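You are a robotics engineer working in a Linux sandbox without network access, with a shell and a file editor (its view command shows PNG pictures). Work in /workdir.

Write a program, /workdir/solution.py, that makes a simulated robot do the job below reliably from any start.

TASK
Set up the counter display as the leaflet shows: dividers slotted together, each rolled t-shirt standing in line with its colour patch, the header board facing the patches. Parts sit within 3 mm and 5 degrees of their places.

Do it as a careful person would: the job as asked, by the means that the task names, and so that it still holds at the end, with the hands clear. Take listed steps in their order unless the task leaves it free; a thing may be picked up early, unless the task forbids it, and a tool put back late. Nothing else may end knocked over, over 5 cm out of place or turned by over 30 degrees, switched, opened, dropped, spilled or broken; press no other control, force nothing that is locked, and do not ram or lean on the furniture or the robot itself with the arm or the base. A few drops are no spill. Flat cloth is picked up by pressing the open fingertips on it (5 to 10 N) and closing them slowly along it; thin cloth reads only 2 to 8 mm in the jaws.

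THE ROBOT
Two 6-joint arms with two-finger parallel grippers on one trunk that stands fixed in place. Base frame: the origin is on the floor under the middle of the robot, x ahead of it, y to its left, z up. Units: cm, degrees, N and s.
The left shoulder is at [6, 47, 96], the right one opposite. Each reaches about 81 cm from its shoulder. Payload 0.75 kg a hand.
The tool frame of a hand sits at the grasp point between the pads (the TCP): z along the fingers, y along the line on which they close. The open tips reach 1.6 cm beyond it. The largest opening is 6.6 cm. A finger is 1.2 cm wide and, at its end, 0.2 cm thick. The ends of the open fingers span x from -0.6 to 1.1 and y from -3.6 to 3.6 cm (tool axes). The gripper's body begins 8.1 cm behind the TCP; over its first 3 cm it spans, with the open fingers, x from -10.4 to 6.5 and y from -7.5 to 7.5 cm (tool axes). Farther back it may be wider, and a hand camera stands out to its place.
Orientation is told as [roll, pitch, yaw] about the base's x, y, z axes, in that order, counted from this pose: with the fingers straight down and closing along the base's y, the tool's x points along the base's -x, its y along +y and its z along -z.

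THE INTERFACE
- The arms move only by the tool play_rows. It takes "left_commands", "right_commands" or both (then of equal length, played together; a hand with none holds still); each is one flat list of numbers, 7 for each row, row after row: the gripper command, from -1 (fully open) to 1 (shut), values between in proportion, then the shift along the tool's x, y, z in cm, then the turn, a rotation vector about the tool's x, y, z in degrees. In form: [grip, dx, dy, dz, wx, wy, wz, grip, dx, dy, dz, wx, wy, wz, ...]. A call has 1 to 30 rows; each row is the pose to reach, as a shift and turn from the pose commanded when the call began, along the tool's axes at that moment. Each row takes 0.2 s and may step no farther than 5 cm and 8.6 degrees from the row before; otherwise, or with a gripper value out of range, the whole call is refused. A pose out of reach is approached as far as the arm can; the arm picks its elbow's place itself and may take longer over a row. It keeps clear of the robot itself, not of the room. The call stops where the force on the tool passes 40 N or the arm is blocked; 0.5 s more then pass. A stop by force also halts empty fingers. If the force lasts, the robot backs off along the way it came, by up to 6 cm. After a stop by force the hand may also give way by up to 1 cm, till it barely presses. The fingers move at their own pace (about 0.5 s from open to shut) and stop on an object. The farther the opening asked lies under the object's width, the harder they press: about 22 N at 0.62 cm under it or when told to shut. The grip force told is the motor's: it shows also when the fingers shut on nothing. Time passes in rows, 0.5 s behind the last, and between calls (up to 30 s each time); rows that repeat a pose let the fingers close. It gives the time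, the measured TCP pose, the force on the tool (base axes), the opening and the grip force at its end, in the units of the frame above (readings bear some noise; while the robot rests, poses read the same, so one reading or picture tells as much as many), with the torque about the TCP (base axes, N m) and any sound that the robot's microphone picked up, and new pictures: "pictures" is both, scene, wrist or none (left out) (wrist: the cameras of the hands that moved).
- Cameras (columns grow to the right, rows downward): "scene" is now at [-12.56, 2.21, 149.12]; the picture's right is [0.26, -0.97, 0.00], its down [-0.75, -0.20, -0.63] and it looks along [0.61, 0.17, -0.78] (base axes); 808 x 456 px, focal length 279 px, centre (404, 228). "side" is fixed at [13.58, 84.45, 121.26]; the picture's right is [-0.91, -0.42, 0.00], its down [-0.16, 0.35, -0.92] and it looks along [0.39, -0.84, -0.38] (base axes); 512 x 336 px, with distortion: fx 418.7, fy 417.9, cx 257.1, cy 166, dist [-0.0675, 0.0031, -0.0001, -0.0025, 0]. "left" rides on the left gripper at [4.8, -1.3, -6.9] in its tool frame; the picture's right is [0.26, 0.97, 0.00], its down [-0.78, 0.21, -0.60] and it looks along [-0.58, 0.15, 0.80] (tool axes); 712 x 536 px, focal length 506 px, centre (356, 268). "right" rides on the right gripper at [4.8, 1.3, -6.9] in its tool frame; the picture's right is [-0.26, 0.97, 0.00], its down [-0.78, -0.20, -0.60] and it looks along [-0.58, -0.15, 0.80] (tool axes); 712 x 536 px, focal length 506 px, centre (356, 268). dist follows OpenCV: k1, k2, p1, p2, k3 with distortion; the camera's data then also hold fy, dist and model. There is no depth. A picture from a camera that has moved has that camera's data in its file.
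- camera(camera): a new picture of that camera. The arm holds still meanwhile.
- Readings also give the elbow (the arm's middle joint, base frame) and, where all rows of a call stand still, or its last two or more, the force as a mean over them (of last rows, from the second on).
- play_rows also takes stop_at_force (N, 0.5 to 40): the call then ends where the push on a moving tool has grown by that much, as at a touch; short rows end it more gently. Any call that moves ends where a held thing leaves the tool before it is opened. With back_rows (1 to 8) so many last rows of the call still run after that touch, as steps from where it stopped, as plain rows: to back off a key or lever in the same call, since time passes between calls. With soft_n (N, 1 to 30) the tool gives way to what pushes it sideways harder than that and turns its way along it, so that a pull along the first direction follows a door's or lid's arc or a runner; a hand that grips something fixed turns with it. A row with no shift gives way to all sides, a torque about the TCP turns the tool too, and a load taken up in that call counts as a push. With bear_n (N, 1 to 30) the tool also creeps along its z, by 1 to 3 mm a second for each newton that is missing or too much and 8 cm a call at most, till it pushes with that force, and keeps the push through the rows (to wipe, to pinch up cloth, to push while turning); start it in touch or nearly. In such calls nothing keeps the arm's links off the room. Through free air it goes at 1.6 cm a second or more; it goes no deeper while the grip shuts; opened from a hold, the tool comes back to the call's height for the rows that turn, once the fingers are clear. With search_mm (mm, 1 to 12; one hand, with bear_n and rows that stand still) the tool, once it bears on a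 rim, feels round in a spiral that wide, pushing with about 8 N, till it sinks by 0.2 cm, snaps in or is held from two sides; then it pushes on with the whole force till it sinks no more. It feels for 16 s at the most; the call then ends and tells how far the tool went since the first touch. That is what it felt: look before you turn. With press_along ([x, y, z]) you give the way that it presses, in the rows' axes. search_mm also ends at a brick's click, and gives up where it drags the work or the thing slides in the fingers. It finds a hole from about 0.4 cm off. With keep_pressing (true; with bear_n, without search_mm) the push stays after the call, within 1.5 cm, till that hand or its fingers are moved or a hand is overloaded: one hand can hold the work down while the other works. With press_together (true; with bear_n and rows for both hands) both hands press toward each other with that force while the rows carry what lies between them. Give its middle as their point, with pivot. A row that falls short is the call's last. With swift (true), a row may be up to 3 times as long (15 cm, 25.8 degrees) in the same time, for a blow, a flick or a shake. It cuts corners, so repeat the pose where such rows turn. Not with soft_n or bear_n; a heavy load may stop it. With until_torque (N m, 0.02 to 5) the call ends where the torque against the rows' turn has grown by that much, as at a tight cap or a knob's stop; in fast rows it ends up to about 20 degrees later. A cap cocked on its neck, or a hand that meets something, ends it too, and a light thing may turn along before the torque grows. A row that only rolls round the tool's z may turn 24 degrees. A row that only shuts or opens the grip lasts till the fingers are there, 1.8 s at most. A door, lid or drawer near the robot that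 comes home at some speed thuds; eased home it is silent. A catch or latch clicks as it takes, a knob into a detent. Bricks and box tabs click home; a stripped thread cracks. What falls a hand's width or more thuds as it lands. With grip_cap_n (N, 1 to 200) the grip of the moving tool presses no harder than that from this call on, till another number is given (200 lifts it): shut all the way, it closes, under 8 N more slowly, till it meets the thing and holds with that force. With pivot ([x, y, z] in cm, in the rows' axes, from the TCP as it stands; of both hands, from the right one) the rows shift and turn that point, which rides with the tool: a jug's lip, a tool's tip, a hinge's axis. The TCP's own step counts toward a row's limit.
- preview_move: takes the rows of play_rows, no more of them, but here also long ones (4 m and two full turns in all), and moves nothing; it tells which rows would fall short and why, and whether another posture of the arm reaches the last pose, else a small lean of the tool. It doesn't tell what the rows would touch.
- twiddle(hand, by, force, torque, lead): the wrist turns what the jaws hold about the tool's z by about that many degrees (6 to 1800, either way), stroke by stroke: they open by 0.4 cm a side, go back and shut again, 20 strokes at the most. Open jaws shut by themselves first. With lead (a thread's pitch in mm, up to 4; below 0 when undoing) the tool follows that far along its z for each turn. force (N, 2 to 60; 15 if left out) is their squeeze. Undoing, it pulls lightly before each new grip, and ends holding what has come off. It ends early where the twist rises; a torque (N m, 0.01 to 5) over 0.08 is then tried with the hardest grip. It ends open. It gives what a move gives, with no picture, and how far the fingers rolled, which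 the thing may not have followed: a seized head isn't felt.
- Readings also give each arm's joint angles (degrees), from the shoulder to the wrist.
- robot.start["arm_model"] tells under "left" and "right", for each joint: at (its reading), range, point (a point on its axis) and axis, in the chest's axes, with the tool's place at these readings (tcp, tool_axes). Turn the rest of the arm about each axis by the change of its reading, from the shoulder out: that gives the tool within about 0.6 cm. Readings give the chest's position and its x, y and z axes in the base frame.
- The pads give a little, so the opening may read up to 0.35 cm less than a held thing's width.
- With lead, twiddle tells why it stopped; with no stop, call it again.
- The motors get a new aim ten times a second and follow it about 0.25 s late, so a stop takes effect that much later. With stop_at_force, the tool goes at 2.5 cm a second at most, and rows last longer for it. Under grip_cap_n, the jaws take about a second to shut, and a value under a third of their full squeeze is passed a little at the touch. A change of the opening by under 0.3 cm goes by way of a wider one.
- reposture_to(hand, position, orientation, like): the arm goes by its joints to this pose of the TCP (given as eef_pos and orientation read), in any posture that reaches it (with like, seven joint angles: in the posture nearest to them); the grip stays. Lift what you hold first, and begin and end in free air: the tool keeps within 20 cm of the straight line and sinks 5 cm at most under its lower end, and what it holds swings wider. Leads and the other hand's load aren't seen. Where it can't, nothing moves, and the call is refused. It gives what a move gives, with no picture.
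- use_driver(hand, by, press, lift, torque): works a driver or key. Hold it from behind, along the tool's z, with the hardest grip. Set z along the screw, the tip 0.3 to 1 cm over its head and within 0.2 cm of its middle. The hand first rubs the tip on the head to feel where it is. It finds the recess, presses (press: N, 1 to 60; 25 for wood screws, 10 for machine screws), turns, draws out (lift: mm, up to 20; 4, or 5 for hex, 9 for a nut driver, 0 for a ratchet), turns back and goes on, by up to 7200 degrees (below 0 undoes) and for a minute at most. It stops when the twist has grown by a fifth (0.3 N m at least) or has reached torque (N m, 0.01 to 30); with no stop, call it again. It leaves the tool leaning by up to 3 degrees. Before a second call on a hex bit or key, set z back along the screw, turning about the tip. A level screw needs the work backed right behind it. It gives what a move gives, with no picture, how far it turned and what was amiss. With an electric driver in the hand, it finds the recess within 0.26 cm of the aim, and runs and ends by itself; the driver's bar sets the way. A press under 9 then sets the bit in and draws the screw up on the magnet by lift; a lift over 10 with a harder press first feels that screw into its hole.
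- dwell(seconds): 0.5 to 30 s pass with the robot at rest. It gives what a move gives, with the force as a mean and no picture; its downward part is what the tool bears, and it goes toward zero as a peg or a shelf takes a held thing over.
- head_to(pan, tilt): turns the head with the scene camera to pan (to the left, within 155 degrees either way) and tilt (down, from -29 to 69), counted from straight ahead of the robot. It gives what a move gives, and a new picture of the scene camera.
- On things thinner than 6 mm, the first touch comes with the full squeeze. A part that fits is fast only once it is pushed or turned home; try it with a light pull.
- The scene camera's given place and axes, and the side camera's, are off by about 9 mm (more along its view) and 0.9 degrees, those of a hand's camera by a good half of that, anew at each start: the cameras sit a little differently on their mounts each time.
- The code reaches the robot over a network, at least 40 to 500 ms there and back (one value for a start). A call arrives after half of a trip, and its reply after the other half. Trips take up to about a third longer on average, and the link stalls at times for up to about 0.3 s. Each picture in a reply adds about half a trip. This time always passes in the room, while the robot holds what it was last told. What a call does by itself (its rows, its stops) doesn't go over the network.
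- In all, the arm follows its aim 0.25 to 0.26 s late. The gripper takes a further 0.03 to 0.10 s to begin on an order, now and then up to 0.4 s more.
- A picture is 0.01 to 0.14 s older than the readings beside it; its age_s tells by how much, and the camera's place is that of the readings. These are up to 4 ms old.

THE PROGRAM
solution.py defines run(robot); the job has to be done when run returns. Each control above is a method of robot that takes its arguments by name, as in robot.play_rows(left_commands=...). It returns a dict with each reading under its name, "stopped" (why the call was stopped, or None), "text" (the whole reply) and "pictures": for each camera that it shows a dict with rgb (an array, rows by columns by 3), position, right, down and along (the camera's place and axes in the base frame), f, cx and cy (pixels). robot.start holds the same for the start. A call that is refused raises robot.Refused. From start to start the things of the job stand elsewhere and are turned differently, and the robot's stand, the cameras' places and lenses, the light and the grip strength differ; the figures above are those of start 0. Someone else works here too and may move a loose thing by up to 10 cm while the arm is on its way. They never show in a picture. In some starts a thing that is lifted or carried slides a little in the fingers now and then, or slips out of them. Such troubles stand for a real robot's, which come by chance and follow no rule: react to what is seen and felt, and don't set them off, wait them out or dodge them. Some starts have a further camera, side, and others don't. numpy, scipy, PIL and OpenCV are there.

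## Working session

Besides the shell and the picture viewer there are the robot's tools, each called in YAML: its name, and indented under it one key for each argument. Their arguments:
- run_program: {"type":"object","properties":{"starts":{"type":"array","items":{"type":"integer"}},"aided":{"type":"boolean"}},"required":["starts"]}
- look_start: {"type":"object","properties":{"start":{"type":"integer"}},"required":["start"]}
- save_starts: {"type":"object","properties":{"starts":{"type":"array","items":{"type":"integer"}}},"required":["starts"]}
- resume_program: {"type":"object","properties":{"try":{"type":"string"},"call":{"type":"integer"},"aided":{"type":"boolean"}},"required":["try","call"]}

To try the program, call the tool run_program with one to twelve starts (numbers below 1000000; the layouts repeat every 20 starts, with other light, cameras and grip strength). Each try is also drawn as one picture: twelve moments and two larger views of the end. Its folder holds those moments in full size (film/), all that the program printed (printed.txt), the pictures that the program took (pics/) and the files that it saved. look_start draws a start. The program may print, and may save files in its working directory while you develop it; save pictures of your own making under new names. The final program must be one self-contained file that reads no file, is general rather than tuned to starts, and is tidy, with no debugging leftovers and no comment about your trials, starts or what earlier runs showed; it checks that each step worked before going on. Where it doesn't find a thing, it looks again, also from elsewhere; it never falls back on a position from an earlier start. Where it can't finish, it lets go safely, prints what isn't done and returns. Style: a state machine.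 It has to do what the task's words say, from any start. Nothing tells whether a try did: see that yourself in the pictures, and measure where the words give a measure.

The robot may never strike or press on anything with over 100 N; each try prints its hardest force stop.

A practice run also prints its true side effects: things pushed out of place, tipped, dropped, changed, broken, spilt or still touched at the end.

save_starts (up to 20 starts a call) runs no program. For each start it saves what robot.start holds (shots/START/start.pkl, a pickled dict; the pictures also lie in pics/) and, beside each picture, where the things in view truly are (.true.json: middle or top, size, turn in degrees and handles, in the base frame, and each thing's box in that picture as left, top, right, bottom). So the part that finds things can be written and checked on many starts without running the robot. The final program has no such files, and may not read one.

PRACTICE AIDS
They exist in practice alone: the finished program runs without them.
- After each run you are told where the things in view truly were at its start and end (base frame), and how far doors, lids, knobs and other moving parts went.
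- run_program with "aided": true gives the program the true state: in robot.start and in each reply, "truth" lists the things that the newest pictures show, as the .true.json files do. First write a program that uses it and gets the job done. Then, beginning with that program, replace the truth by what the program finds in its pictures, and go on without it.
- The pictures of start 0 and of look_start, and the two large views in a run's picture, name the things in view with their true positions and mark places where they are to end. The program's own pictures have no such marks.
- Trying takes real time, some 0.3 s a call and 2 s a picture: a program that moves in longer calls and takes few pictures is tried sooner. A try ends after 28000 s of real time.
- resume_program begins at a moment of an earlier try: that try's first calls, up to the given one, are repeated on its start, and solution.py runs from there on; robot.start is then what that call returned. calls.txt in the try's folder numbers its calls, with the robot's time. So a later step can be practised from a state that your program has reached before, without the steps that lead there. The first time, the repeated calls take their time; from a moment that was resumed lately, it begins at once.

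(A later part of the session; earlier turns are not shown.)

```bash
cd /workdir; cat src/d_motion.py src/f_scout.py
```

```text
# ---------------------------------------------------------------- moving the arms

ROWS, ROW_LENGTH = 30, 3.8
SAG = np.radians([[0, 0, 0, 0], [-0.0098, 0, -0.0207, 0.0203], [0, -0.0133, -0.0038, -0.0459],
                  [0, 0, -0.0682, -0.0256], [0, 0, -0.0457, -0.0273], [0, 0, 0, 0]])
FRICTION = np.radians([0.294, 0, 0.385, 0.109, 0.082, 0.33])
FRICTION_PER_LEVER = np.radians([0, 0.015, 0, 0, 0, 0])


class Stopped(Exception):
    """The robot ended a move early."""


def between(A, B, share):
    """A tool pose on the way from A to B; the wrist goes straight and so stays in reach."""
    start, end = A @ pose(WRIST), B @ pose(WRIST)
    d = share * gap(end, start)
    return pose(start[:3, 3] + d[:3], rotate(d[3:]) @ start[:3, :3]) @ pose(-WRIST)


def way_length(A, B):
    """In cm, with a turn counted by how far it swings the hand."""
    d = gap(B, A)
    return max(norm(d[:3]), 33 * norm(d[3:]))


def along(poses, spacing):
    """Closely spaced poses on the way through these, from the first one on."""
    dense = poses[:1]
    for A, B in zip(poses, poses[1:]):
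        count = int(way_length(A, B) / spacing) + 1
        dense += [between(A, B, (i + 1) / count) for i in range(count)]
    return dense


class Driver:
    """Moves one arm to true poses, leading its soft joints by their sag and friction."""

    def __init__(self, robot, arm, arms):
        self.robot, self.arm, self.arms = robot, arm, arms
        self.command, self.anchored, self.opening = arm.chain(arm.q)[0], False, OPEN
        self.heading, self.bias = np.zeros(6), np.zeros((2, 6))

    def follow(self, command, reply):
        """Takes in the robot's reply to a command, and raises Stopped if that was cut short."""
        for arm in self.arms:
            arm.read(reply)
        self.command = command
        if reply['stopped'] or 'out of reach' in reply['text']:
            self.command, self.anchored = self.arm.chain(self.arm.q)[0], False
            raise Stopped(reply['stopped'] or 'the arm has fallen short')

    def lead(self, q, heading):
        """The pose to command so that the joints stop at q when moving in the given directions."""
        tool, axes, points = self.arm.chain(q)
        hand = apply(tool, -12 * Z)
        levers = np.array([np.cross(Z, axes) @ p for p in (points[2], points[4], hand)]).T
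        levers -= (np.cross(Z, axes) * points).sum(1)[:, None]
        levers = np.c_[-levers, np.cross(Z, axes) @ tool[:3, 0]]
        friction = FRICTION + FRICTION_PER_LEVER * np.abs(levers[:, 2])
        bias = (self.bias * [1 + heading, 1 - heading]).mean(0)
        return self.arm.chain(q + (SAG * levers).sum(1) + friction * heading + bias)[0]

    def anchor(self):
        """Rows count from the last command, which is known only roughly at first and after a stop.

        This makes it exact by commanding an absolute pose where the tool is.  It needs free air."""
        if self.anchored:
            return
        arm = self.arm
        T = self.lead(arm.q, np.zeros(6))
        orientation = Rotation.from_matrix(T[:3, :3] @ FINGERS_DOWN).as_euler('xyz', degrees=True)
        with suppress(self.robot.Refused):
            self.follow(T, self.robot.reposture_to(
                hand=arm.name, position=T[:3, 3].tolist(), orientation=orientation.tolist(),
                like=np.insert(np.degrees(arm.q), 2, 0).tolist()))
            self.anchored = True

    def play(self, commands, picture=False):
        poses = along([self.command] + commands, ROW_LENGTH)[1:]
        while len(poses) > ROWS:
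            self.send(poses[:ROWS])
            poses = poses[ROWS:]
        return self.send(poses, picture)

    def send(self, commands, picture=False):
        rows = []
        for T in commands:
            d = gap(inv(self.command) @ T, np.eye(4))
            rows += [1 - 2 * self.opening / OPEN, *d[:3], *np.degrees(d[3:])]
        options = {self.arm.name + '_commands': [float(v) for v in rows], 'pictures': 'wrist' if picture else 'none'}
        reply = self.robot.play_rows(**options)
        self.follow(commands[-1], reply)
        return View(reply['pictures'][self.arm.name], self.arm, self.arms) if picture else None

    def look(self):
        return self.play([self.command], picture=True)

    def grip(self, opening):
        self.opening = float(np.clip(opening, 0, OPEN))
        self.play([self.command] * 3)

    def move(self, *goals, pace=2.3, sway=0.0, picture=False):
        """Goes through the goals, easing in and out of each.

        pace is in cm a row; sway is how far the fingers swing from side to side on the way."""
        arm, commands = self.arm, []
        at, q, self.heading = arm.tool(), arm.q, np.zeros(6)
        for goal in goals:
            stages = int(way_length(at, goal) / pace / 23) + 1
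            for end in [between(at, goal, (i + 1) / stages) for i in range(stages)]:
                leg, count = [], int(way_length(at, end) / pace) + 3
                for t in np.arange(1, count + 1) / count:
                    T = between(at, end, t if sway else t * t * (3 - 2 * t))
                    phase = 2 * np.pi * t * round(count / 6)
                    swing = rotate(sway / norm(WRIST) * np.array([np.sin(phase), 0.4 * np.sin(2 * phase), 0]))
                    ahead = arm.angles(T @ pose(WRIST, swing) @ pose(-WRIST), q)
                    self.heading, q = np.clip(self.heading + (ahead - q) / np.radians(0.04), -1, 1), ahead
                    leg.append(self.lead(q, self.heading))
                if len(commands) + len(leg) > 26:
                    self.play(commands)
                    commands = []
                commands, at = commands + leg, end
        return self.play(commands + commands[-1:] * 3 + [self.lead(q, np.zeros(6))], picture)

    def settle(self, goal, tolerance):
        """After a move through free air: learns from what is left of the way, and takes it out.

        Returns whether the tool has come near enough to go on."""
        arm = self.arm
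        for attempt in range(5):
            if attempt:
                self.move(goal)
            left = arm.angles(goal, arm.q) - arm.q
            self.bias += 0.45 * left * np.clip([self.heading, -self.heading], 0, 1)
            self.bias = np.clip(self.bias, -0.015, 0.015)
            miss = gap(goal, arm.tool())
            trace('  settle', _dg(miss), np.degrees(left), self.heading)
            off = max(norm(miss[:2]), abs(miss[2]) / 2, 12 * norm(miss[3:]))
            if off < tolerance * (1 + attempt // 3 / 2):
                break
        return off < tolerance + 0.2


# ---------------------------------------------------------------- finding things

STRAY = 10  # how far from the others a board may have got to


def standing(kind):
    """How well the pose of a part is known when it has just been found standing."""
    return spread([0.3, 0.3, 0.05], [0.3, 0.3, 0] if kind == 't-shirt' else [0.5, 0.5, 1])


def fallen(kind):
    """How far a part that has fallen may be from a guess at its pose."""
    if kind != 't-shirt':
        return spread(0.5, [3, 5, 2.5])
    about_middle = adjoint(pose(ROLL_HEIGHT / 2 * Z))
    return about_middle @ spread(0.6, [9, 9, 0]) @ about_middle.T


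def hue(tint):
    return np.degrees(np.arctan2(tint[..., 1], tint[..., 0]))


class Scout:
    """Finds the tray and the parts in pictures, and matches the rolls to the tray's patches."""

    def __init__(self, world, planner, places):
        self.world, self.planner, self.tray, self.places = world, planner, planner.tray, places
        self.white, self.patch_hues = {}, None

    def missing(self):
        """How many parts of each kind and column have not been found."""
        wanted, found = (Counter((item.kind, item.column) for item in items) for items in (self.places, self.world.things))
        return wanted - found

    def tint(self, views, points, skip=None):
        """The median colour of these points in the views, against each camera's white."""
        tints = np.vstack([view.tints(points[self.world.shown(view, points, skip)]) - self.white.get(view.arm, 0)
                           for view in views])
        return np.median(tints, axis=0) if len(tints) else np.zeros(2)

    def learn_colours(self, views):
        """Reads the label on the tray's front: the white between the patches, then the patches."""
        def label(ys, half_width):
            grid = product(ys, np.linspace(-half_width, half_width, 3), (-0.4, 0, 0.4))
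            return apply(self.tray.T, [(-TRAY_X - 0.05, y + dy, np.mean(PATCH_Z) + dz) for y, dy, dz in grid])
        self.white = {}
        for arm in self.world.arms:
            self.white[arm] = self.tint([v for v in views if v.arm is arm], label(PITCH * np.arange(-1, 2), 0.3))
        self.patch_hues = np.array([hue(self.tint(views, label([y], 1.3))) for y in COLUMNS])

    def column_of(self, views, roll):
        """The column whose patch has the colour of this roll's top, or its ends if it lies; None if there is none."""
        ends = (1, ROLL_HEIGHT - 1) if lies(roll.kind, roll.pose()) else [ROLL_HEIGHT]
        points = np.vstack([roll.shape.ring[::4] * radius + z * Z for radius in (0.7, 1.4) for z in ends])
        tint = self.tint(views, apply(roll.pose(), points), roll)
        misses = np.abs(wrap(self.patch_hues - hue(tint)))
        return int(misses.argmin()) if norm(tint) > 0.08 and misses.min() < 35 else None

    def shows_print(self, views, header):
        """Whether the side of the header that the views show is the printed one."""
        points = [(0, y, header.shape.height - depth) for y, depth in product(range(-9, 10), range(1, 6))]
        trace('print', self.tint(views, apply(header.pose(), points), header))
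        return norm(self.tint(views, apply(header.pose(), points), header)) > 0.1

    def coloured_poses(self, views, column):
        """Poses, at any slant, that put both ends of a roll where the views show a column's colour."""
        heights = self.planner.floor() + np.arange(ROLL_RADIUS, 13, 1.1)
        spots = np.array(list(product(np.arange(*COUNTER_X, 1.1), np.arange(*COUNTER_Y, 1.1), heights)))
        votes, poses = np.zeros(len(spots)), []
        for view in views:
            shown = self.world.shown(view, spots)
            tints = view.tints(spots[shown]) - self.white[view.arm]
            likeness = np.exp(-(wrap(hue(tints) - self.patch_hues[column]) / 25) ** 2)
            votes[shown] += np.minimum(norm(tints), 0.5) * likeness - 0.15
        for end in spots[np.argsort(-votes)[:40]]:
            other = spots[np.where(np.abs(norm(spots - end) - 6) < 0.6, votes, -np.inf).argmax()]
            axis = (other - end) * (1 if other[2] > end[2] else -1)
            slant = np.degrees(np.arctan2(norm(axis[:2]), axis[2]))
            poses.append(pose((end + other) / 2) @ slanted(bearing(axis), slant))
        return poses

    def standing_guesses(self, views, kind):
        floor = self.planner.floor()
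        if kind != 't-shirt':
            return self.world.straight_guesses(views, kind, floor, [np.eye(4)], partial(self.planner.on_ground, margin=STRAY))
        spots = product(np.arange(*COUNTER_X, 4), np.arange(*COUNTER_Y, 4))
        return self.world.round_guesses(views, [pose([x, y, floor]) for x, y in spots])

    def fallen_guesses(self, views, kind):
        """Boards that sit high or lean in the rack; rolls that lie, lean, or stand in or on the tray."""
        floor, height = self.planner.floor(), SHAPES[kind].height
        if kind != 't-shirt':
            attitudes = [pose([-height * np.sin(np.radians(lean)), 0, z]) @ turn(Y, lean)
                         for z, lean in product((0, 1.2), range(-36, 37, 12))]
            return self.world.straight_guesses(views, kind, floor, attitudes, partial(self.planner.on_ground, margin=2.5))
        poses = [T for k, column in self.missing() if k == kind for T in self.coloured_poses(views, column)]
        poses += [raised(self.tray.T @ place.T, z) for place in self.places if place.kind == kind for z in (0, ENTRY)]
        return self.world.round_guesses(views, poses)

    def candidates(self, views, kind, upset):
        """The likeliest parts of a kind that are where nothing else is known to be, with their scores."""
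        world, tried = self.world, []
        count = sum(n for (k, _), n in self.missing().items() if k == kind)
        for part in (self.fallen_guesses if upset else self.standing_guesses)(views, kind):
            if len(tried) > 6 + 2 * count:
                return
            if all(norm(part.T[:2, 3] - spot) > 0.7 for spot in tried) and self.planner.overlap(part) < 0.3:
                tried.append(part.T[:2, 3])
                if upset:
                    world.settle(views, part, fallen(kind))
                yield world.settle(views, part, standing(kind)), part

    def detect(self, views, upsets):
        """Adds the missing parts that these views show, standing or also upset; each one found tells what it hides."""
        world, known = self.world, 0
        while len(world.things) > known:
            known = len(world.things)
            searches = product(sorted({kind for kind, _ in self.missing()}), sorted({False, upsets}))
            for part in ranked([c for kind, upset in searches for c in self.candidates(views, kind, upset)]):
                if part.kind == 't-shirt':
                    part.column = self.column_of(views, part)
                elif part.kind == 'header board' and not self.shows_print(views, part):
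                    part.T = part.T @ turn(Z, 180)
                if (part.kind, part.column) in self.missing() and self.planner.overlap(part) < 0.1:
                    share, count = world.support(views, part)
                    trace('found', part.kind, part.T[:3, 3], bearing(part.T[:3, 0]), part.T[:3, 2], share, count, part.column)
                    if share > 0.72 and count > 60 and self.planner.on_ground(part.T[:3, 3], STRAY + 10 * (part.kind == 't-shirt')):
                        part.put(part.T, tray=self.tray if self.planner.over_tray(part.T) else None)
                        world.add(part, standing(part.kind))

    def locate_tray(self, views, floors, doubt):
        """Puts the tray, with what it holds, where these views show it.  Returns whether they do."""
        world, things = self.world, self.world.things
        world.things = [t for t in things if t is not self.tray and not t.tray]
        walls = [pose(side * TRAY_X * X) for side in (-1, 1)]
        trays = [tray for floor in floors
                 for tray in world.straight_guesses(views, 'tray', floor, walls, on_counter)[:6 // len(floors)]]
        trays = ranked([(world.settle(views, tray, doubt), tray) for tray in trays])
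        trays = [tray for tray in trays if world.support(views, tray)[0] > 0.65]
        world.things = things
        if trays:
            self.tray.T = trays[0].T
        return bool(trays)
```

```bash
cd /workdir; cat src/e_plan.py
```

```text
# ---------------------------------------------------------------- planning

HOVER, HEADROOM = 1.5, 2.2


class Place:
    """Where a part belongs, in the tray's frame."""

    def __init__(self, kind, x, y, yaw=0, column=None):
        self.kind, self.column = kind, column
        self.T = pose([x, y, TRAY_FLOOR]) @ turn(Z, yaw)
        self.setbacks = self.catches = 0

    def aim(self):
        """The header's slot is bevelled on its front side only, and so narrow that each try aims a little differently."""
        ahead = (0.14, 0.27, 0.03)[self.catches % 3] if self.kind == 'header board' else 0
        return pose(-ahead * X) @ self.T

    def __str__(self):
        return '%s at (%.1f, %.1f) in the tray' % (self.kind, *self.T[:2, 3])


def leaflet():
    """The leaflet's steps, each as a list of places."""
    return [[Place('long divider', GRID_X + s * PITCH / 2, 0) for s in (1, -1)],
            [Place('short divider', GRID_X, s * PITCH, 90) for s in (1, 0, -1)],
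            [Place('t-shirt', GRID_X + s * PITCH, y, column=c) for c, y in enumerate(COLUMNS) for s in (1, 0, -1)],
            [Place('header board', HEADER_X, 0)]]


def alike_turns(kind):
    """The turns about its upright axis after which a part fits its place as before."""
    return {'t-shirt': range(0, 360, 10), 'header board': [0]}.get(kind, [0, 180])


def misfit(part, target):
    """How far (cm) and by how many degrees a part is from a pose."""
    T, middle = part.pose(), part.shape.height / 2 * Z
    if part.kind == 't-shirt':
        angle = np.arccos(min(abs(T[:3, 2] @ target[:3, 2]), 1))
    else:
        angle = min(norm(gap(T, target @ turn(Z, a))[3:]) for a in alike_turns(part.kind))
    return norm(apply(T, middle) - apply(target, middle)), np.degrees(angle)


def thickness(kind):
    return 2 * ROLL_RADIUS if kind == 't-shirt' else BOARD


def approach_width(kind):
    return 2.6 if kind.endswith('divider') else OPEN


def release_width(kind):
    return thickness(kind) + 0.8


def swing_room(kind):
    """Extra room under a part that is carried: it may slide in the fingers, and a divider may swing one end far down."""
    return 7.0 if kind.endswith('divider') else 0.8


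def lies(kind, T):
    return kind == 't-shirt' and T[2, 2] < 0.8


def slanted(yaw, slant):
    """The pose of a roll whose middle is at the origin, and that leans by slant towards the bearing yaw (degrees)."""
    return turn(Z, yaw) @ turn(Y, slant) @ pose(-ROLL_HEIGHT / 2 * Z)


@lru_cache(maxsize=None)
def grips(kind, lying):
    """Ways to pinch a part near its top, cheapest first: cost and tool pose in the part's frame.

    Deep ones cost less, since they still hold after a slide.  A lying roll may be pinched at any slant."""
    shape, ways = SHAPES[kind], []
    if lying:
        for tilt, depth in product(range(-75, 96, 5), (1.9, 3.2, 4.5)):
            ways.append((abs(tilt) / 45 + depth - 1.9, pose((shape.height - depth) * Z) @ leaning(0, tilt)))
    elif kind == 't-shirt':
        for tilt, depth in product(range(0, 41, 4), (2.7, 2.3, 1.9)):
            ways.append(((tilt / 20) ** 2 + 2.7 - depth, pose((shape.height - depth) * Z) @ leaning(0, tilt)))
    else:
        alongs = np.arange(-1, shape.length / 2 - 1.5, 0.5)
        for side, tilt, along, depth in product((1, -1), range(0, 66, 5), alongs, (2.6, 2.1, 1.6, 1.1)):
            if kind != 'long divider' or abs(along - PITCH * round(along / PITCH)) > 0.9:
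                grip = pose([0, side * along, shape.height - depth]) @ leaning(-90 * side, tilt)
                ways.append((tilt / 20 + (along / 3) ** 2 / 2 + 3 * (2.6 - depth) ** 2, grip))
    return sorted(((cost, grip @ pose(-PADS)) for cost, grip in ways), key=lambda way: way[0])


def bounds(shape, T):
    corners = apply(T, shape.corners)
    return corners.min(0), corners.max(0)


def separation(a, A, b, B):
    """About how far shape a at A is from shape b at B; negative if they overlap."""
    M = inv(B) @ A
    return min(b.distance(apply(M, a.skin)).min(), a.distance(apply(inv(M), b.skin)).min())


class Move:
    """One arm takes a part at source with a grip and brings it to target."""

    def __init__(self, cost, arm, part, grip, source, target):
        self.cost, self.arm, self.part = cost, arm, part
        self.grip, self.source, self.target = grip, source, target


class Planner:
    """Chooses grips and ways that are in reach and clear of the things in the world."""

    def __init__(self, world, tray):
        self.world, self.tray, self.ground = world, tray, None

    def floor(self):
        return self.tray.T[2, 3]

    def mark_ground(self):
        """Notes the ground that the things cover: the only part of the counter that is known to be free of others."""
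        corners = np.vstack([apply(thing.pose(), thing.shape.corners) for thing in self.world.things])
        self.ground = ConvexHull(corners[:, :2]).equations

    def on_ground(self, point, margin):
        return on_counter(point) and (self.ground is None or (self.ground @ [*point[:2], 1]).max() < margin)

    def over_tray(self, T):
        return (np.abs(apply(inv(self.tray.T), T[:3, 3])[:2]) < (TRAY_X, TRAY_Y)).all()

    def resting(self, skip=None):
        things = [t for t in self.world.things if t is not skip and not t.holder]
        return [(t.shape, t.pose(), *bounds(t.shape, t.pose())) for t in things]

    def room(self, movers, obstacles, plenty=2.0):
        """The least distance, up to plenty, from the moving shapes to obstacles and counter."""
        for shape, T in movers:
            low, high = bounds(shape, T)
            plenty = min(plenty, low[2] - self.floor())
            for other, at, other_low, other_high in obstacles:
                if max((low - other_high).max(), (other_low - high).max()) < plenty:
                    plenty = min(plenty, separation(shape, T, other, at))
        return plenty

    def overlap(self, part):
        """How deep a part would be inside other things, as a share of its thickness."""
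        T = raised(part.pose(), 0.5)
        return -min(separation(part.shape, T, shape, at) for shape, at, _, _ in self.resting(part)) / thickness(part.kind)

    def hand(self, arm, tool, width):
        return [(finger_shape(round(width, 1)), tool), (arm.body, tool)]

    def clear_lift(self, part, T):
        """How far a part at T has to rise to be above everything next to it."""
        low, high = bounds(part.shape, T)
        tops = [top[2] for _, _, foot, top in self.resting(part)
                if max((low - top)[:2].max(), (foot - high)[:2].max()) < 2.0]
        return max(tops + [self.floor() + 1.2]) + HOVER - low[2]

    def stance(self, arm, poses, grip, width, lift, obstacles):
        """The cost of the best of these alike poses for holding a part with a grip, and that pose."""
        rated, best = [], (np.inf, None)
        for T in poses:
            tool = T @ grip
            swing = wrap(bearing(np.cross(tool[:3, 1], Z)) - bearing(tool[:3, 3] - arm.shoulder))
            if tool[2, 2] < 0 and abs(swing) < 100 and max(arm.stretch(tool), arm.stretch(raised(tool, lift))) < REACH:
                rated.append(((swing / 70) ** 2, T))
        for cost, T in sorted(rated, key=lambda entry: entry[0]):
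            tool = T @ grip
            if cost < best[0]:
                cost += max(arm.strain(tool), arm.strain(raised(tool, lift)))
            if cost < best[0]:
                hands = self.hand(arm, tool, width) + self.hand(arm, tool @ pose(-3 * Z), width)
                room = self.room(hands, obstacles, 1.0)
                cost += ((1 - room) / 0.4) ** 2 if room > 0.1 else np.inf
            if cost < best[0]:
                best = cost, T
        return best

    def best_move(self, arm, part, source, target):
        """The cheapest way for an arm to bring a part from source to target, or None."""
        obstacles, best, lying = self.resting(part), None, lies(part.kind, source)
        turns = [turn(Z, angle) for angle in alike_turns(part.kind)]
        sources = [source, source @ pose(ROLL_HEIGHT * Z) @ turn(X, 180)] if lying else [source]
        ends = [([target @ t for t in turns], release_width(part.kind), self.clear_lift(part, target)),
                ([T @ t for T in sources for t in turns], approach_width(part.kind), self.clear_lift(part, source))]
        for cost, grip in grips(part.kind, lying):
            chosen = []
            for poses, opening, lift in ends:
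                if cost < (best.cost if best else np.inf):
                    extra, T = self.stance(arm, poses, grip, opening, lift, obstacles)
                    cost += extra
                    chosen.append(T)
            if cost < (best.cost if best else np.inf) and separation(arm.body, grip, part.shape, np.eye(4)) > 0.3:
                best = Move(cost, arm, part, grip, chosen[1], chosen[0])
        return best

    def cheapest(self, parts, target):
        """The best move of any of these parts.  A board that leans out of reach is righted by the closing fingers."""
        as_found = [(part, part.pose()) for part in parts]
        righted = [(part, pose(T[:3, 3]) @ turn(Z, bearing(T[:3, 1]) - 90)) for part, T in as_found
                   if part.kind == 'header board' and norm(T[:2, 2]) * part.shape.height < 2.8]
        for choices in (as_found, righted):
            moves = [self.best_move(arm, part, source, target) for part, source in choices for arm in self.world.arms]
            if any(moves):
                return min(filter(None, moves), key=lambda move: move.cost)
        return None

    def allows(self, arm, part, target):
        """Whether an arm can set down at target the part that it holds, as it now sits in the fingers."""
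        tool = target @ inv(part.T)
        hand = self.hand(arm, tool, release_width(part.kind))
        return arm.strain(tool) < np.inf and self.room(hand, self.resting(), 1.0) > -0.2

    def free_spots(self, attitude):
        """Up to three poses for a roll on the counter, well apart and as near to both shoulders as they can be."""
        spots = [pose([x, y, self.floor()]) @ attitude
                 for x, y in product(np.arange(*COUNTER_X, 0.5), np.arange(-20, 20)) if self.on_ground([x, y], 0.5)]
        obstacles, free = self.resting(), []
        for T in sorted(spots, key=self.remoteness):
            if len(free) < 3 and all(norm(gap(T, other)[:2]) > 7 for other in free):
                if self.room([(SHAPES['t-shirt'], raised(T, 2.0))], obstacles) >= 1.9:
                    free.append(T)
        return free

    def remoteness(self, T):
        return max(norm(T[:2, 3] - arm.shoulder[:2]) for arm in self.world.arms)

    def relay(self, rolls):
        """A move that stands a roll up, or brings it nearer to both shoulders, or else lays it down off the tray."""
        for T in self.free_spots(np.eye(4)):
            move = self.cheapest([roll for roll in rolls if roll.tray or lies(roll.kind, roll.pose())
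                                  or self.remoteness(roll.pose()) > self.remoteness(T) + 2], T)
            if move:
                return move
        moves = (self.cheapest([roll for roll in rolls if roll.tray], T)
                 for yaw in (60, -60) for T in self.free_spots(raised(slanted(yaw, 90), ROLL_RADIUS)))
        return next(filter(None, moves), None)

    def within_reach(self, arm, T, origin=None):
        """T, drawn towards the shoulder till it is in easy reach, or no farther out than the pose it is reached from."""
        reach = max(REACH - 1, 0 if origin is None else arm.stretch(origin) + 0.01)
        inward = (arm.shoulder - apply(T, WRIST)) * [1, 1, 0]
        poses = (pose(inward * share) @ T for share in np.arange(0, 0.7, 0.002))
        return next((near for near in poses if arm.stretch(near) < reach), T)

    def withdrawn(self, arm, T, distance):
        """A tool pose drawn back along the fingers."""
        return self.within_reach(arm, T @ pose(-distance * Z), T)

    def way(self, arm, goal, width, load=None):
        """Tool poses that lead up, across and down to a goal, over whatever stands between.

        Wide turns go by way of the joints' middle angles, so that the joints keep within their ranges."""
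        start, obstacles = arm.tool(), self.resting()

        def movers(T):
            hanging = [(load.shape, raised(T @ load.T, -swing_room(load.kind)))] if load else []
            return self.hand(arm, T, width) + hanging
        for height in max(start[2, 3], goal[2, 3]) + np.arange(0, 15):
            up, down = (arm.angles(self.within_reach(arm, raised(T, height - T[2, 3]), T), q).clip(*USED.T)
                        for T, q in ((start, arm.q), (goal, arm.zero)))
            across = [arm.tool(q) for q in np.linspace(up, down, int(np.abs(down - up).max() / np.radians(110)) + 2)]
            if all(self.room(movers(T), obstacles, HEADROOM) >= HEADROOM for T in along(across, 1.5)):
                break
        return [T for T in across if min(way_length(T, start), way_length(T, goal)) > 0.3] + [goal]

    def crowds(self, arm, way, other, margin):
        """Whether a way takes an arm within a margin of the other one, and nearer to it than it is."""
        hull = other.hull(other.tool())
        gaps = [min(separation(*a, *b) for a in arm.hull(T) for b in hull) for T in along([arm.tool(), *way], 4)]
        return min(gaps) < min(margin, gaps[0] - 0.3)

    def viewpoint(self, arm, point, swing, tilt, roll, distance):
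        """A tool pose, well above the things, whose camera has a point in the clear part of its picture."""
        R = leaning(bearing(point - arm.shoulder) + arm.side * swing, tilt, roll)
        sight = np.array([-0.47, 0.13 * arm.side, 0.87])
        T = pose(point) @ R @ pose(-arm.mount.T[:3, 3] - distance * sight)
        return self.within_reach(arm, raised(T, max(0, self.floor() + 22 - T[2, 3])))
```

```bash
cd /workdir; cat src/g_job.py
```

```text
# ---------------------------------------------------------------- the job

# Viewpoints: how far beyond the tray and to the arm's own side of it the hand looks, swing, tilt, roll, distance.
REST_VIEW, DISTANT_VIEW = (0, 0, 0, 25, 0, 43), (0, 0, 0, 25, 0, 58)
TRAY_VIEWS = [REST_VIEW, (0, 0, -28, 2, 0, 30), (0, 0, 25, 18, 10, 30),
              (0, 10, -45, 20, -10, 36), (0, 13, 15, -5, 0, 40)]
SUPPLY_VIEWS = [(-4, 28, -40, 5, 0, 38), (-6, 28, 5, -8, 0, 42), (-4, 28, 35, 12, 0, 38)]
FURTHER_VIEWS = [(-14, 20, 0, -5, 0, 40), (-14, 4, -20, 5, 0, 40), (-6, 40, 20, 0, 0, 42), (6, 26, 0, 10, 0, 42)]

PATIENCE = 5  # setbacks at one place before the job is given up
NUDGED = spread([0.08, 0.08, 0], [0, 0, 0.25])
SLIDES = [(0, 1), (0, 5)]
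SWINGS = [(0, 2), (0, 6)] + [(sign * swing, 5) for swing in (15, 30, 45) for sign in (1, -1)]
# The way down into the tray: height of the part's foot over its place, pace and sway.
ROLL_STAGES = [(ENTRY - 1.2, 0.4, 0), (-0.1, 0.6, 0)]
BOARD_STAGES = [(ENTRY - 0.9, 0.075, 0.17), (ENTRY - 2.4, 0.15, 0.12), (1.5, 0.18, 0.12), (-0.05, 0.18, 0.12)]


class Job:
    """Each state is a method that does one step, checks it, and returns the next state.

    find_tray -> survey -> choose -> reach -> grasp -> carry -> align -> insert -> seat -> release -> choose ...
    After each of the leaflet's steps comes inspect, and at the end finish -> report.
    A step that fails leads to recover, search or put_back.
    """

    def __init__(self, robot):
        self.robot = robot
        self.arms = [Arm(name, robot.start) for name in ('left', 'right')]
        self.drivers = {arm: Driver(robot, arm, self.arms) for arm in self.arms}
        self.world, self.tray = World(self.arms), Thing('tray', np.eye(4))
        self.world.add(self.tray, spread(2, [0, 0, 1.5]))
        self.first_belief = self.world.belief.snapshot()
        self.steps = leaflet()
        self.places = sum(self.steps, [])
        self.planner = Planner(self.world, self.tray)
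        self.scout = Scout(self.world, self.planner, self.places)
        self.place = self.places[0]
        self.move = self.arm = self.driver = self.part = None

    def run(self, state=None):
        state = state or self.find_tray
        while state:
            try:
                state = state()
            except (Stopped, self.robot.Refused) as why:
                hopeless = state == self.finish or self.place.setbacks > PATIENCE + 2
                state = self.setback(why, self.report if hopeless else self.recover)

    # ---- helpers

    def setback(self, why, state):
        print('%s: %s' % (self.place, why))
        trace('SETBACK', self.place, why)
        self.place.setbacks += 1
        return state

    def exhausted(self):
        return self.place.setbacks > PATIENCE

    def other(self, arm):
        return next(a for a in self.arms if a is not arm)

    def load(self, arm):
        return next((t for t in self.world.things if t.holder is arm), None)

    def holds(self):
        """Whether the jaws are as far apart as the part is thick."""
        width = thickness(self.part.kind)
        return -0.2 - width / 15 < self.arm.width - width < 0.3

    def fits(self, part, place, tolerance=None):
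        """Whether a part is in a place.  A margin is kept, which shrinks with each setback."""
        if (part.kind, part.column) != (place.kind, place.column):
            return False
        distance, angle = misfit(part, self.tray.T @ place.T)
        return max(distance / 0.3, angle / 5) < (tolerance or 0.75 + 0.1 * place.setbacks)

    def empty(self, places, tolerance=None):
        return [place for place in places if not any(self.fits(t, place, tolerance) for t in self.world.things)]

    def target(self):
        return self.tray.T @ self.place.aim() @ self.spin if self.into_tray else self.move.target

    def over_target(self, height):
        return raised(self.target(), height) @ inv(self.part.T)

    def lag(self, height):
        """By how much the higher end of the held part stands above this height over its target."""
        miss = gap(self.part.pose(), raised(self.target(), height))
        return miss[2] + norm(miss[3:5]) * self.part.shape.length / 2

    def way(self, arm, goal):
        self.drivers[arm].anchor()
        return self.planner.way(arm, goal, max(arm.width, self.drivers[arm].opening), self.load(arm))

    def travel(self, arm, goal, *onward, picture=False):
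        """Brings a hand to a goal.  The other arm draws back if it is near the way there, or the poses onward."""
        way, other = self.way(arm, goal), self.other(arm)
        if self.planner.crowds(arm, [*way, *onward], other, 5):
            self.stand_by(other, DISTANT_VIEW)
            if self.planner.crowds(arm, [*way, *onward], other, 2):
                raise Stopped('the other arm is in the way')
        return self.drivers[arm].move(*way, picture=picture)

    def viewpoint(self, arm, ahead, aside, *view):
        return self.planner.viewpoint(arm, self.tray.T[:3, 3] + [ahead, arm.side * aside, 6], *view)

    def look_from(self, arm, view):
        return self.travel(arm, self.viewpoint(arm, *view), picture=True)

    def rest(self, arm):
        """Takes an arm out of the way, to where its camera overlooks the tray."""
        goal = self.viewpoint(arm, *REST_VIEW)
        if way_length(arm.tool(), goal) > 3:
            self.travel(arm, goal)
        if self.drivers[arm].opening < OPEN and not self.load(arm):
            self.drivers[arm].grip(OPEN)

    def stand_by(self, arm, view):
        """Takes the idle arm to a view of the tray, if the working one leaves room for that."""
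        goal = self.viewpoint(arm, *view)
        if way_length(arm.tool(), goal) > 3:
            way = self.way(arm, goal)
            if not self.planner.crowds(arm, way, self.other(arm), 2.5):
                self.drivers[arm].move(*way)

    def tour(self, viewpoints, enough=0.45):
        """Looks with each free hand, follows the tray, and forgets the parts that aren't where they were.

        enough is the support that a part outside the tray needs to be kept."""
        world, views = self.world, []
        for arm in self.arms:
            self.rest(arm)
        for arm in [a for a in self.arms if not self.load(a)]:
            for viewpoint in viewpoints:
                views.append(self.look_from(arm, viewpoint))
                world.belief.widen(self.tray, NUDGED)
                if not shows(world.absorb(views[-1], world.things), self.tray) and viewpoint in TRAY_VIEWS:
                    if self.scout.locate_tray(views[-1:], [self.planner.floor()], spread([0.5, 0.5, 0], [0, 0, 2])):
                        world.belief.reset(self.tray, 6 * NUDGED)
                        world.absorb(views[-1], [self.tray])
            self.rest(arm)
        for part in [t for t in world.things if not t.holder and any(t.kind == step[0].kind for step in self.steps)]:
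            share, count = world.support(views, part)
            trace('check', part.kind, part.pose()[:3, 3], share, count)
            if share < (0.45 if part.tray else enough) and count > 100:
                world.things.remove(part)
        return views

    def watch(self, *slips):
        """The free hand looks for the held part, trying ways in which it may have slipped till one is plainly right.

        A slip is a swing about the pads (degrees) and the size of a slide.  Returns whether tray and part are seen."""
        world, part, results = self.world, self.part, []
        view, before = self.drivers[self.other(self.arm)].look(), world.belief.snapshot()
        for swing, slide in slips:
            part.T = pose(PADS) @ turn(Y, swing) @ pose(-PADS) @ part.T
            about_pads = adjoint(inv(part.T) @ pose(PADS))
            doubt = about_pads @ spread([0.2 * slide, 0.02, 0.2 * slide], [0.3, 2 * slide, 0.3]) @ about_pads.T
            if part.kind == 't-shirt':
                doubt[5] = doubt[:, 5] = 0
            world.belief.widen(part, doubt)
            world.belief.widen(self.tray, NUDGED)
            seen = world.absorb(view, [self.tray, part])
            share, count = seen.get(part, (0, 0))
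            results.append((share - 0.12 * bool(results), world.belief.snapshot()))
            world.belief.restore(before)
            if not shows(seen, self.tray):
                return False, False
            if share > 0.75 or len(results) == 1 and count < 60:
                break
        share, best = max(results, key=lambda result: result[0])
        if share >= ENOUGH:
            world.belief.restore(best)
        return True, share >= ENOUGH

    def let_go(self):
        """Opens the fingers a little and draws them back.  Returns the hand's view from there."""
        part, driver = self.part, self.driver
        part.put(part.pose(), tray=self.tray if self.planner.over_tray(part.pose()) else None)
        self.world.belief.reset(part, spread(0.15, [1, 1, 0 if part.kind == 't-shirt' else 1]))
        driver.grip(release_width(part.kind))
        driver.move(self.planner.withdrawn(self.arm, self.arm.tool(), 3.5), pace=0.8)
        driver.opening = approach_width(part.kind)
        return driver.move(self.planner.withdrawn(self.arm, self.arm.tool(), 5.5), picture=True)

    # ---- states: finding the things

    def find_tray(self):
        """Finds the tray roughly with the head's camera."""
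        if self.exhausted():
            return self.report
        self.world.belief.restore(self.first_belief)
        del self.world.things[1:]
        for pan in (0, 25, -25):
            view = View(self.robot.head_to(pan=pan, tilt=50)['pictures']['scene'], None, self.arms)
            if self.scout.locate_tray([view], (70, 76, 82), spread([2, 0.8, 2.5], [0, 0, 2])):
                return self.survey
        for arm in self.arms:
            self.drivers[arm].move(pose(5 * arm.side * Y) @ arm.tool())
        return self.setback('the tray is not in sight', self.find_tray)

    def survey(self):
        """Calibrates each arm on the tray and finds the parts."""
        world, views, supply = self.world, [], []
        for arm in self.arms:
            self.rest(arm)
        for arm in self.arms:
            views += [self.look_from(arm, viewpoint) for viewpoint in TRAY_VIEWS]
            if world.calibrate(views[-len(TRAY_VIEWS):], self.tray) < 0.6:
                self.rest(arm)
                return self.setback('the %s hand does not make out the tray' % arm.name, self.find_tray)
            for viewpoint in SUPPLY_VIEWS:
                views.append(self.look_from(arm, viewpoint))
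                world.absorb(views[-1], [self.tray], enough=0.68)
            supply += views[-len(SUPPLY_VIEWS):]
            self.rest(arm)
        self.scout.learn_colours(views)
        self.scout.detect(supply, upsets=False)
        world.belief.reset(self.tray, spread(0, 0))
        for arm in self.arms:
            arm.doubt(world.belief, 2.0)
        world.refine(views)
        self.planner.mark_ground()
        return self.search if self.scout.missing() else self.choose

    def search(self):
        """Looks the whole counter over for what is missing or has been moved."""
        if not self.exhausted():
            self.scout.detect(self.tour(TRAY_VIEWS[:3] + SUPPLY_VIEWS + FURTHER_VIEWS, enough=0.68), upsets=True)
        return self.carry if self.part and self.part.holder else self.choose

    # ---- states: moving one part

    def choose(self):
        """Picks the next place, and the part, arm and grip for it.  What sits wrongly in the tray comes first."""
        if self.exhausted():
            return self.finish
        step = self.steps[0]
        empty = self.empty(step)
        if not empty:
            return self.inspect
        loose = [t for t in self.world.things if t.kind == step[0].kind and not any(self.fits(t, p) for p in step)]
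        for part in [t for t in loose if t.tray][:1]:
            self.place = min((p for p in empty if p.column == part.column), key=lambda p: norm(gap(p.T, part.T)[:3]))
            self.setback('it is %.2f cm and %.1f degrees off' % misfit(part, self.tray.T @ self.place.T), None)
            loose, empty = [part], [self.place]
        for place in empty:
            parts = [t for t in loose if t.column == place.column]
            move = self.planner.cheapest([t for t in parts if not lies(t.kind, t.pose())], self.tray.T @ place.aim())
            self.into_tray = move is not None
            if not move and parts and place.kind == 't-shirt':
                move = self.planner.relay(parts)
            if move:
                self.place, self.move, self.part, self.arm = place, move, move.part, move.arm
                self.driver = self.drivers[move.arm]
                self.spin = inv(self.tray.T @ place.aim()) @ move.target
                self.grip = inv(self.part.pose()) @ move.source @ move.grip
                return self.reach
        self.place = empty[0]
        return self.setback('no part is found that can be brought there', self.search)

    def reach(self):
        """Brings the hand near the part, and checks that the part and those around it are still there."""
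        part = self.part
        self.rest(self.other(self.arm))
        self.driver.opening = approach_width(part.kind)
        goal = part.pose() @ self.grip
        lifted = raised(goal, self.planner.clear_lift(part, part.pose()))
        view = self.travel(self.arm, self.planner.withdrawn(self.arm, goal, 8), goal, lifted, picture=True)
        self.world.belief.widen(part, 0.2 * standing(part.kind))
        seen = self.world.absorb(view, [part])
        if not shows(seen, part) or any(share < 0.25 and count > 60 for t, (share, count) in seen.items() if not t.tray):
            return self.setback('a part is not where it was', self.search)
        return self.grasp

    def grasp(self):
        """Pinches the part and lifts it clear of its neighbours."""
        part, driver = self.part, self.driver
        goal = part.pose() @ self.grip
        self.move.source = goal @ inv(self.move.grip)
        lift = self.planner.clear_lift(part, self.move.source)
        driver.move(goal, pace=1.2)
        if not driver.settle(goal, 0.22 if part.kind == 't-shirt' else 0.15):
            return self.setback('the hand does not get to the part', self.recover)
        driver.grip(0)
        if not self.holds():
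            return self.setback('the fingers have missed the part', self.recover)
        part.put(self.move.source, holder=self.arm)
        part.T = pose(-Y * apply(part.T, inv(part.T)[:3, 3] * Z)[1]) @ part.T
        self.world.belief.reset(part, spread(0.05, [0.6, 0.6, 0 if part.kind == 't-shirt' else 0.6]))
        driver.move(raised(goal, lift), pace=1.2)
        return self.carry

    def carry(self):
        if not self.holds():
            return self.setback('the part has slipped out', self.recover)
        if self.exhausted():
            return self.put_back
        if not self.planner.allows(self.arm, self.part, self.target()):
            return self.setback('this grip no longer suits the place', self.put_back)
        self.hover = self.planner.clear_lift(self.part, self.target())
        over = self.over_target(self.hover)
        high = self.planner.within_reach(self.arm, raised(over, swing_room(self.part.kind)), over)
        self.travel(self.arm, high, over, self.over_target(0))
        return self.align

    def align(self):
        """Measures how the part sits in the fingers, and brings it just over its opening."""
        if not self.holds():
            return self.carry
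        self.stand_by(self.other(self.arm), REST_VIEW)
        tray_seen, part_seen = self.watch(*SWINGS)
        if self.into_tray and not tray_seen:
            return self.setback('the tray is not where it was', self.search)
        if self.into_tray and not part_seen:
            return self.setback('the part is not made out in the fingers', self.put_back)
        if not self.planner.allows(self.arm, self.part, self.target()):
            return self.carry
        self.world.absorb(self.driver.move(self.over_target(self.hover), pace=1.2, picture=True), [self.tray, self.part])
        goal = self.over_target(ENTRY * self.into_tray + 0.6)
        self.driver.move(goal, pace=0.8)
        if self.into_tray and not self.driver.settle(goal, 0.18 if self.part.kind == 't-shirt' else 0.1):
            self.driver.move(self.over_target(self.hover), pace=0.8)
            return self.setback('the part does not get over its place', self.carry)
        return self.insert

    def insert(self):
        """Lowers the part in stages, and backs out if it catches."""
        stages = ROLL_STAGES if self.part.kind == 't-shirt' else BOARD_STAGES
        for height, pace, sway in stages if self.into_tray else [(-0.1, 0.3, 0)]:
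            self.driver.move(self.over_target(height), pace=pace, sway=sway)
            if not self.holds():
                return self.carry
            seen = self.watch(*SLIDES)
            lag = self.lag(height)
            trace('down', height, seen, 'lag', lag, 'part', _dg(gap(self.part.pose(), raised(self.target(), height))), 'tray', self.tray.T[:3, 3], bearing(self.tray.T[:3, 0]), 'w', self.arm.width)
            if lag > 0.7:
                self.driver.move(self.over_target(height + lag), self.over_target(self.hover), pace=0.3, sway=0.12)
                self.place.catches += 1
                return self.setback('the part catches on its way in', self.carry)
        return self.seat if self.into_tray else self.release

    def seat(self):
        """Pushes a board home, or sets a roll down anew till it is in the middle of its cell."""
        shift = np.zeros(3)
        for tolerance in (0.12, 0.13, 0.15, 0.18):
            miss = gap(self.part.pose(), self.target())[:3] * [1, 1, 0]
            trace('seat', miss, self.lag(0))
            if self.part.kind == 't-shirt' and norm(miss) > tolerance:
                shift -= 0.4 * miss
                self.driver.move(*[pose(shift) @ self.over_target(height) for height in (1.2, -0.1)], pace=0.5)
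            elif self.part.kind != 't-shirt' and self.lag(0) > 0.1 + tolerance:
                self.driver.move(self.over_target(-0.3), pace=0.05, sway=0.1)
                self.watch(*SLIDES)
        return self.release

    def release(self):
        """Lets go, and measures with both hands' cameras where the part has ended up."""
        world, part = self.world, self.part
        views = [self.let_go(), self.drivers[self.other(self.arm)].look()]
        world.belief.widen(self.tray, NUDGED)
        seen = [shows(world.absorb(view, [self.tray, part]), part) for view in views[::-1]]
        trace('placed', part.kind, seen, misfit(part, self.target()), _dg(gap(part.pose(), self.target())))
        return self.choose if any(seen) else self.setback('the part is not seen where it was set down', self.search)

    def inspect(self):
        """Measures the parts of one of the leaflet's steps again, since each may have nudged the others."""
        step = self.steps[0]
        for part in self.world.things:
            if part.kind == step[0].kind:
                self.world.belief.widen(part, spread(0.08, [0.4, 0.4, 0 if part.kind == 't-shirt' else 0.4]))
        self.tour(TRAY_VIEWS[:3])
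        trace('inspected', [min(misfit(t, self.tray.T @ p.T) for t in self.world.things) for p in step])
        if not self.empty(step):
            self.steps.pop(0)
        return self.choose if self.steps else self.finish

    # ---- states: when something has gone wrong, and the end

    def recover(self):
        """Gets the hand clear after a stop or a miss, and goes on with the part if it still has it."""
        if self.planner.ground is None:
            return self.find_tray
        part, arm = self.part, self.arm
        if part and part.holder and self.holds():
            self.driver.move(raised(arm.tool(), self.planner.clear_lift(part, part.pose())), pace=0.5)
            return self.carry
        if part and part.holder:
            self.lose(part)
        if part and arm.tool()[2, 3] < self.planner.floor() + 20:
            self.driver.grip(approach_width(part.kind))
            self.driver.move(self.planner.withdrawn(arm, arm.tool(), 8), pace=1.0)
        return self.search

    def lose(self, part):
        """A board dropped on its way into the tray is looked for along that way; anything else, all over."""
        if part.kind != 't-shirt' and norm(gap(part.pose(), self.target())[:2]) < 1.5:
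            part.put(self.target(), tray=self.tray)
            self.world.belief.reset(part, spread([0.1, 0.2, 1.5], [3, 1, 0.5]))
        else:
            part.put(part.pose())
            self.world.things.remove(part)

    def put_back(self):
        """Sets the held part down where it came from.  If it hangs too askew for that, the counter presses it level."""
        part, source = self.part, self.move.source
        if not self.planner.allows(self.arm, part, source):
            part.T = inv(self.move.grip)
        over = raised(source, self.planner.clear_lift(part, source)) @ inv(part.T)
        self.travel(self.arm, over)
        self.driver.settle(over, 0.1)
        self.driver.move(source @ inv(part.T), pace=0.2, sway=0.1)
        self.let_go()
        return self.choose

    def finish(self):
        for arm in self.arms:
            self.rest(arm)
        return self.report

    def report(self):
        for place in self.empty(self.places, tolerance=1):
            print('Not done:', place)
        return None


def run(robot):
    Job(robot).run()
```

```bash
cd /workdir; cat src/z_debug.py; cat dev/sub.py; ls dev tmp runs | head -150
```

```text
# ---- development only
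import pickle as _pk, time as _tm, os as _os, traceback as _tb
_LOG = []
_OUT = []
_DIR = '.'
STOP_AFTER = None
def _fmt(a):
    if isinstance(a, (float, np.floating)): return '%.2f' % a
    if isinstance(a, (np.ndarray, list, tuple)): return '[' + ' '.join(_fmt(x) for x in a) + ']'
    return str(a)
def trace(*a):
    _OUT.append('%3d ' % len(_LOG) + ' '.join(_fmt(x) for x in a))
def _dg(d): return np.r_[d[:3], np.degrees(d[3:])]
def _name(t): return t.kind[:2] + ('' if t.column is None else str(t.column)) + ('*' if t.holder else '')
def draw(world, view, things=None, s=1, hands=False):
    im = cv2.resize(view.rgb[:, :, ::-1].copy(), None, fx=s, fy=s, interpolation=cv2.INTER_CUBIC)
    def dot(p, c): cv2.circle(im, tuple(np.round(((p + .5) * s - .5) * 16).astype(int)), 14, c, -1, cv2.LINE_AA, 4)
    for t in things or world.things:
        u, n, _ = view.slopes(*world.outline(view, t)); d = view.edge_distance(u, n)
        for p, k in zip(u, d): dot(p, (0, 255, 0) if k < 1.5 else (0, 0, 255))
    if hands:
        for a in world.arms:
            for sh in [finger_shape(view.widths[a])] + [a.body] * (a is not view.arm):
                l = apply(inv(view.camera()) @ a.tool(view.q[a]), sh.skin)
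                for p in view.pixels(l[l[:, 2] > 1]):
                    if np.abs(p).max() < 2000: dot(p, (255, 255, 0))
    return cv2.rotate(im, cv2.ROTATE_180) if view.arm else im
_stand_by = Job.stand_by
def _sb(self, arm, view):
    n = len(_LOG); _stand_by(self, arm, view)
    if len(_LOG) > n or way_length(arm.tool(), self.viewpoint(arm, *view)) > 3: trace('STAND BY', arm.name, view[-1], 'moved' if len(_LOG) > n else 'BLOCKED')
Job.stand_by = _sb
_absorb = World.absorb
_vinit = View.__init__
def _vi(self, *a): _vinit(self, *a); self.call = len(_LOG)
View.__init__ = _vi
def _abs(self, view, first=(), **k):
    t0 = _tm.process_time(); c0 = view.camera(); p0 = [t.T for t in first]
    seen = _absorb(self, view, first, **k)
    trace(' look', view.call, view.arm.name[0], 'cam %.2f' % norm(gap(view.camera(), c0)[:3]), ' '.join('%s:%.2f/%d' % (_name(t), *seen[t]) for t in seen if (t in first and len(first) < 4) or seen[t][0] < .62 or t.kind == 'tray'),
          *[_dg(gap(t.T, p)) for t, p in zip(first, p0) if (t.kind != 'tray' and len(first) < 4) or norm(gap(t.T, p)) > 0.05], '%.1fs' % (_tm.process_time() - t0))
    _os.makedirs(_DIR + '/ov', exist_ok=True)
    cv2.imwrite(_DIR + '/ov/%03d.jpg' % view.call, draw(self, view, hands=True), [1, 88])
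    return seen
World.absorb = _abs
class _Rec:
    def __init__(s, r): s.r = r; s.start = r.start; s.Refused = r.Refused
    def __getattr__(s, n):
        def f(**k):
            if n == 'play_rows' and _ARMED: rep = _drop(s.r, k)
            else: rep = getattr(s.r, n)(**k)
            _LOG.append((n, k, {**rep, 'pictures': {c: {a: b for a, b in p.items() if a != 'rgb'} for c, p in (rep.get('pictures') or {}).items()}}))
            if rep.get('stopped'): trace('STOPPED', rep['stopped'])
            return rep
        return f
_ARMED = []
DROP = None
def _drop(r, k):
    key = [n for n in k if n.endswith('_commands')][0]; rows = np.reshape(k[key], (-1, 7)); row = min(_ARMED.pop(), len(rows) - 4)
    rows = rows[:row + 3].copy(); rows[row:, 0] = 1 - 2 * (thickness(JOB.part.kind) + 0.35) / OPEN
    trace('DROP at row', row, rows[row, 1:4]); r.play_rows(**{key: rows.ravel().tolist()})
    rep = dict(r.play_rows(**{key: [1, 0, 0, 0, 0, 0, 0] * 3})); rep['stopped'] = 'dropped on purpose'
    return rep
SAVE_AT = ('choose', 'align', 'search')
RESUME = None
def _save(job, state, path):
    class P(_pk.Pickler):
        def persistent_id(s, o):
            if isinstance(o, _Rec): return ('robot',)
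            if isinstance(o, View): return ('none',)
            if isinstance(o, type) and globals().get(o.__name__) is o and o is not Rotation: return ('class', o.__name__)
            for k, v in SHAPES.items():
                if o is v: return ('shape', k)
    with open(path, 'wb') as f: P(f).dump((job, state))
def _load(path, rec):
    class U(_pk.Unpickler):
        def persistent_load(s, p): return rec if p[0] == 'robot' else None if p[0] == 'none' else globals()[p[1]] if p[0] == 'class' else SHAPES[p[1]]
    return U(open(path, 'rb')).load()
def _wrap(name):
    f = getattr(Job, name)
    def g(self, *a, **k):
        if name in SAVE_AT and _DIR == '.':
            _os.makedirs('st', exist_ok=True); _save(self, name, 'st/%03d.pkl' % len(_LOG))
        if name == 'carry' and DROP:
            row = DROP(self)
            if row is not None: _ARMED.append(row)
        nx = f(self, *a, **k)
        if name == 'choose' and getattr(nx, '__name__', '') == 'reach':
            m = self.move; tl = [T @ m.grip for T in (m.source, m.target)]
            trace('== plan', m.arm.name, _name(m.part), m.source[:3, 3], '->', m.target[:3, 3], 'cost', m.cost, 'tilt %.0f' % np.degrees(np.arccos(-m.grip[2, 2])), 'grip', m.grip[:3, 3], 'yaw', [bearing(np.cross(T[:3, 1], Z)) for T in tl], 'str', [m.arm.stretch(T) for T in tl], 'q', *[' '.join('%.0f' % a for a in np.degrees(m.arm.angles(T, m.arm.zero))[1:5]) + ';' for T in tl])
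        elif name not in ('reach', 'align', 'release', 'insert', 'seat', 'grasp'):
            trace(name, '->', getattr(nx, '__name__', None), 't=%.0f' % _LOG[-1][2].get('time_s', 0), *(['w', self.move.arm.width] if self.move else []))
        if STOP_AFTER and STOP_AFTER(self, name): return None
        return nx
    g.__name__ = name
    setattr(Job, name, g)
for _n in STATES: _wrap(_n)
def run(robot):
    global JOB
    rec = _Rec(robot)
    if RESUME:
        job, state = _load(RESUME, rec); JOB = job; _LOG.extend([('old', {}, {'pictures': {}})] * int(RESUME.split('/')[-1][:-4]))
        for k, v in vars(Job(rec) if set(robot.start.get('pictures', ())) >= {'left', 'right'} and 'arm_model' in robot.start else job).items(): vars(job).setdefault(k, v)
    else: job = JOB = Job(rec); state = None
    try: job.run(getattr(job, state)) if state else job.run()
    except Exception: trace(_tb.format_exc()); print(_tb.format_exc()[-600:])
    for t in job.world.things: trace('end', _name(t), t.pose()[:3, 3], bearing(t.pose()[:3, 0]))
    if _DIR == '.': _pk.dump((robot.start, _LOG), open('log.pkl', 'wb'))
    open(_DIR + '/trace.txt', 'w').write('\n'.join(_OUT) + '\n')
    print('calls', len(_LOG), 'done', sum(any(job.fits(t, p) for t in job.world.things) for p in job.places), 'cpu %.0f' % _tm.process_time())
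A,B,C,D,E,F,G=['/workdir/src/'+n for n in 'a_geometry.py b_arm.py c_vision.py d_motion.py e_plan.py f_scout.py g_job.py'.split()]
Z='/workdir/src/z_debug.py'
def sub(f,a,b,n=1):
    s=open(f).read(); assert s.count(a)>=1,(f,a); open(f,'w').write(s.replace(a,b) if n==0 else s.replace(a,b,n))
def between(f,a,b,new):
    s=open(f).read(); i=s.index(a); j=s.index(b,i+1) if b else len(s); open(f,'w').write(s[:i]+new+s[j:])
dev:
armgap.py
cal.py
core0.py
fall.py
fall2.py
fall3.py
kin.py
kin0.py
kinlie.py
lag2.py
lag3.py
lag4.py
lag5.py
lib.py
lying.py
replay.py
slides.py
st.py
sub.py
t1.py
t10.py
t11.py
t12.py
t13.py
t14.py
t2.py
t3.py
t4.py
t5.py
t6.py
t7.py
t8.py
t9.py
trayshift.py
u1.py
u2.py
u3.py
u4.py
u5.py
u6.py
u7.py
u8.py
u9.py
v1.py
v2.py
v3.py
v4.py
v5.py

runs:
002_start2
003_start2
004_start2
005_start2
005_start6
006_start16
006_start6
006_start7
006_start8
007_start0
008_start0
008_start1
008_start2
008_start3
009_start24
009_start25
009_start26
009_start27
009_start28
009_start29
009_start30
009_start31
009_start32
009_start33
009_start34
009_start35
010_start36
010_start37
010_start38
010_start39
010_start41
010_start42
010_start43
010_start44
011_start2
011_start6
011_start7
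011_start8
012_start0
013_start45
013_start46
013_start47
013_start48
013_start49
013_start50
013_start51
013_start52
014_start53
014_start54
014_start55
014_start56
014_start57
014_start58
014_start59
014_start60
014_start61
014_start62
014_start63
014_start64
015_start55
015_start63
015_start64
016_start0
016_start1
016_start2
017_start65
017_start66
017_start67
017_start68
017_start69
017_start70
017_start71
017_start72
017_start73
017_start74
017_start75
017_start76

tmp:
MT.pkl
V.pkl
__pycache__
all.txt
c1.py
c28_12.jpg
c28_13.jpg
c28_14.jpg
c28_15.jpg
c28_16.jpg
c28_17.jpg
c28_18.jpg
c28_19.jpg
c35_04.jpg
c35_05.jpg
c35_06.jpg
c35_07.jpg
c35_09.jpg
c35_10.jpg
c35_11.jpg
```

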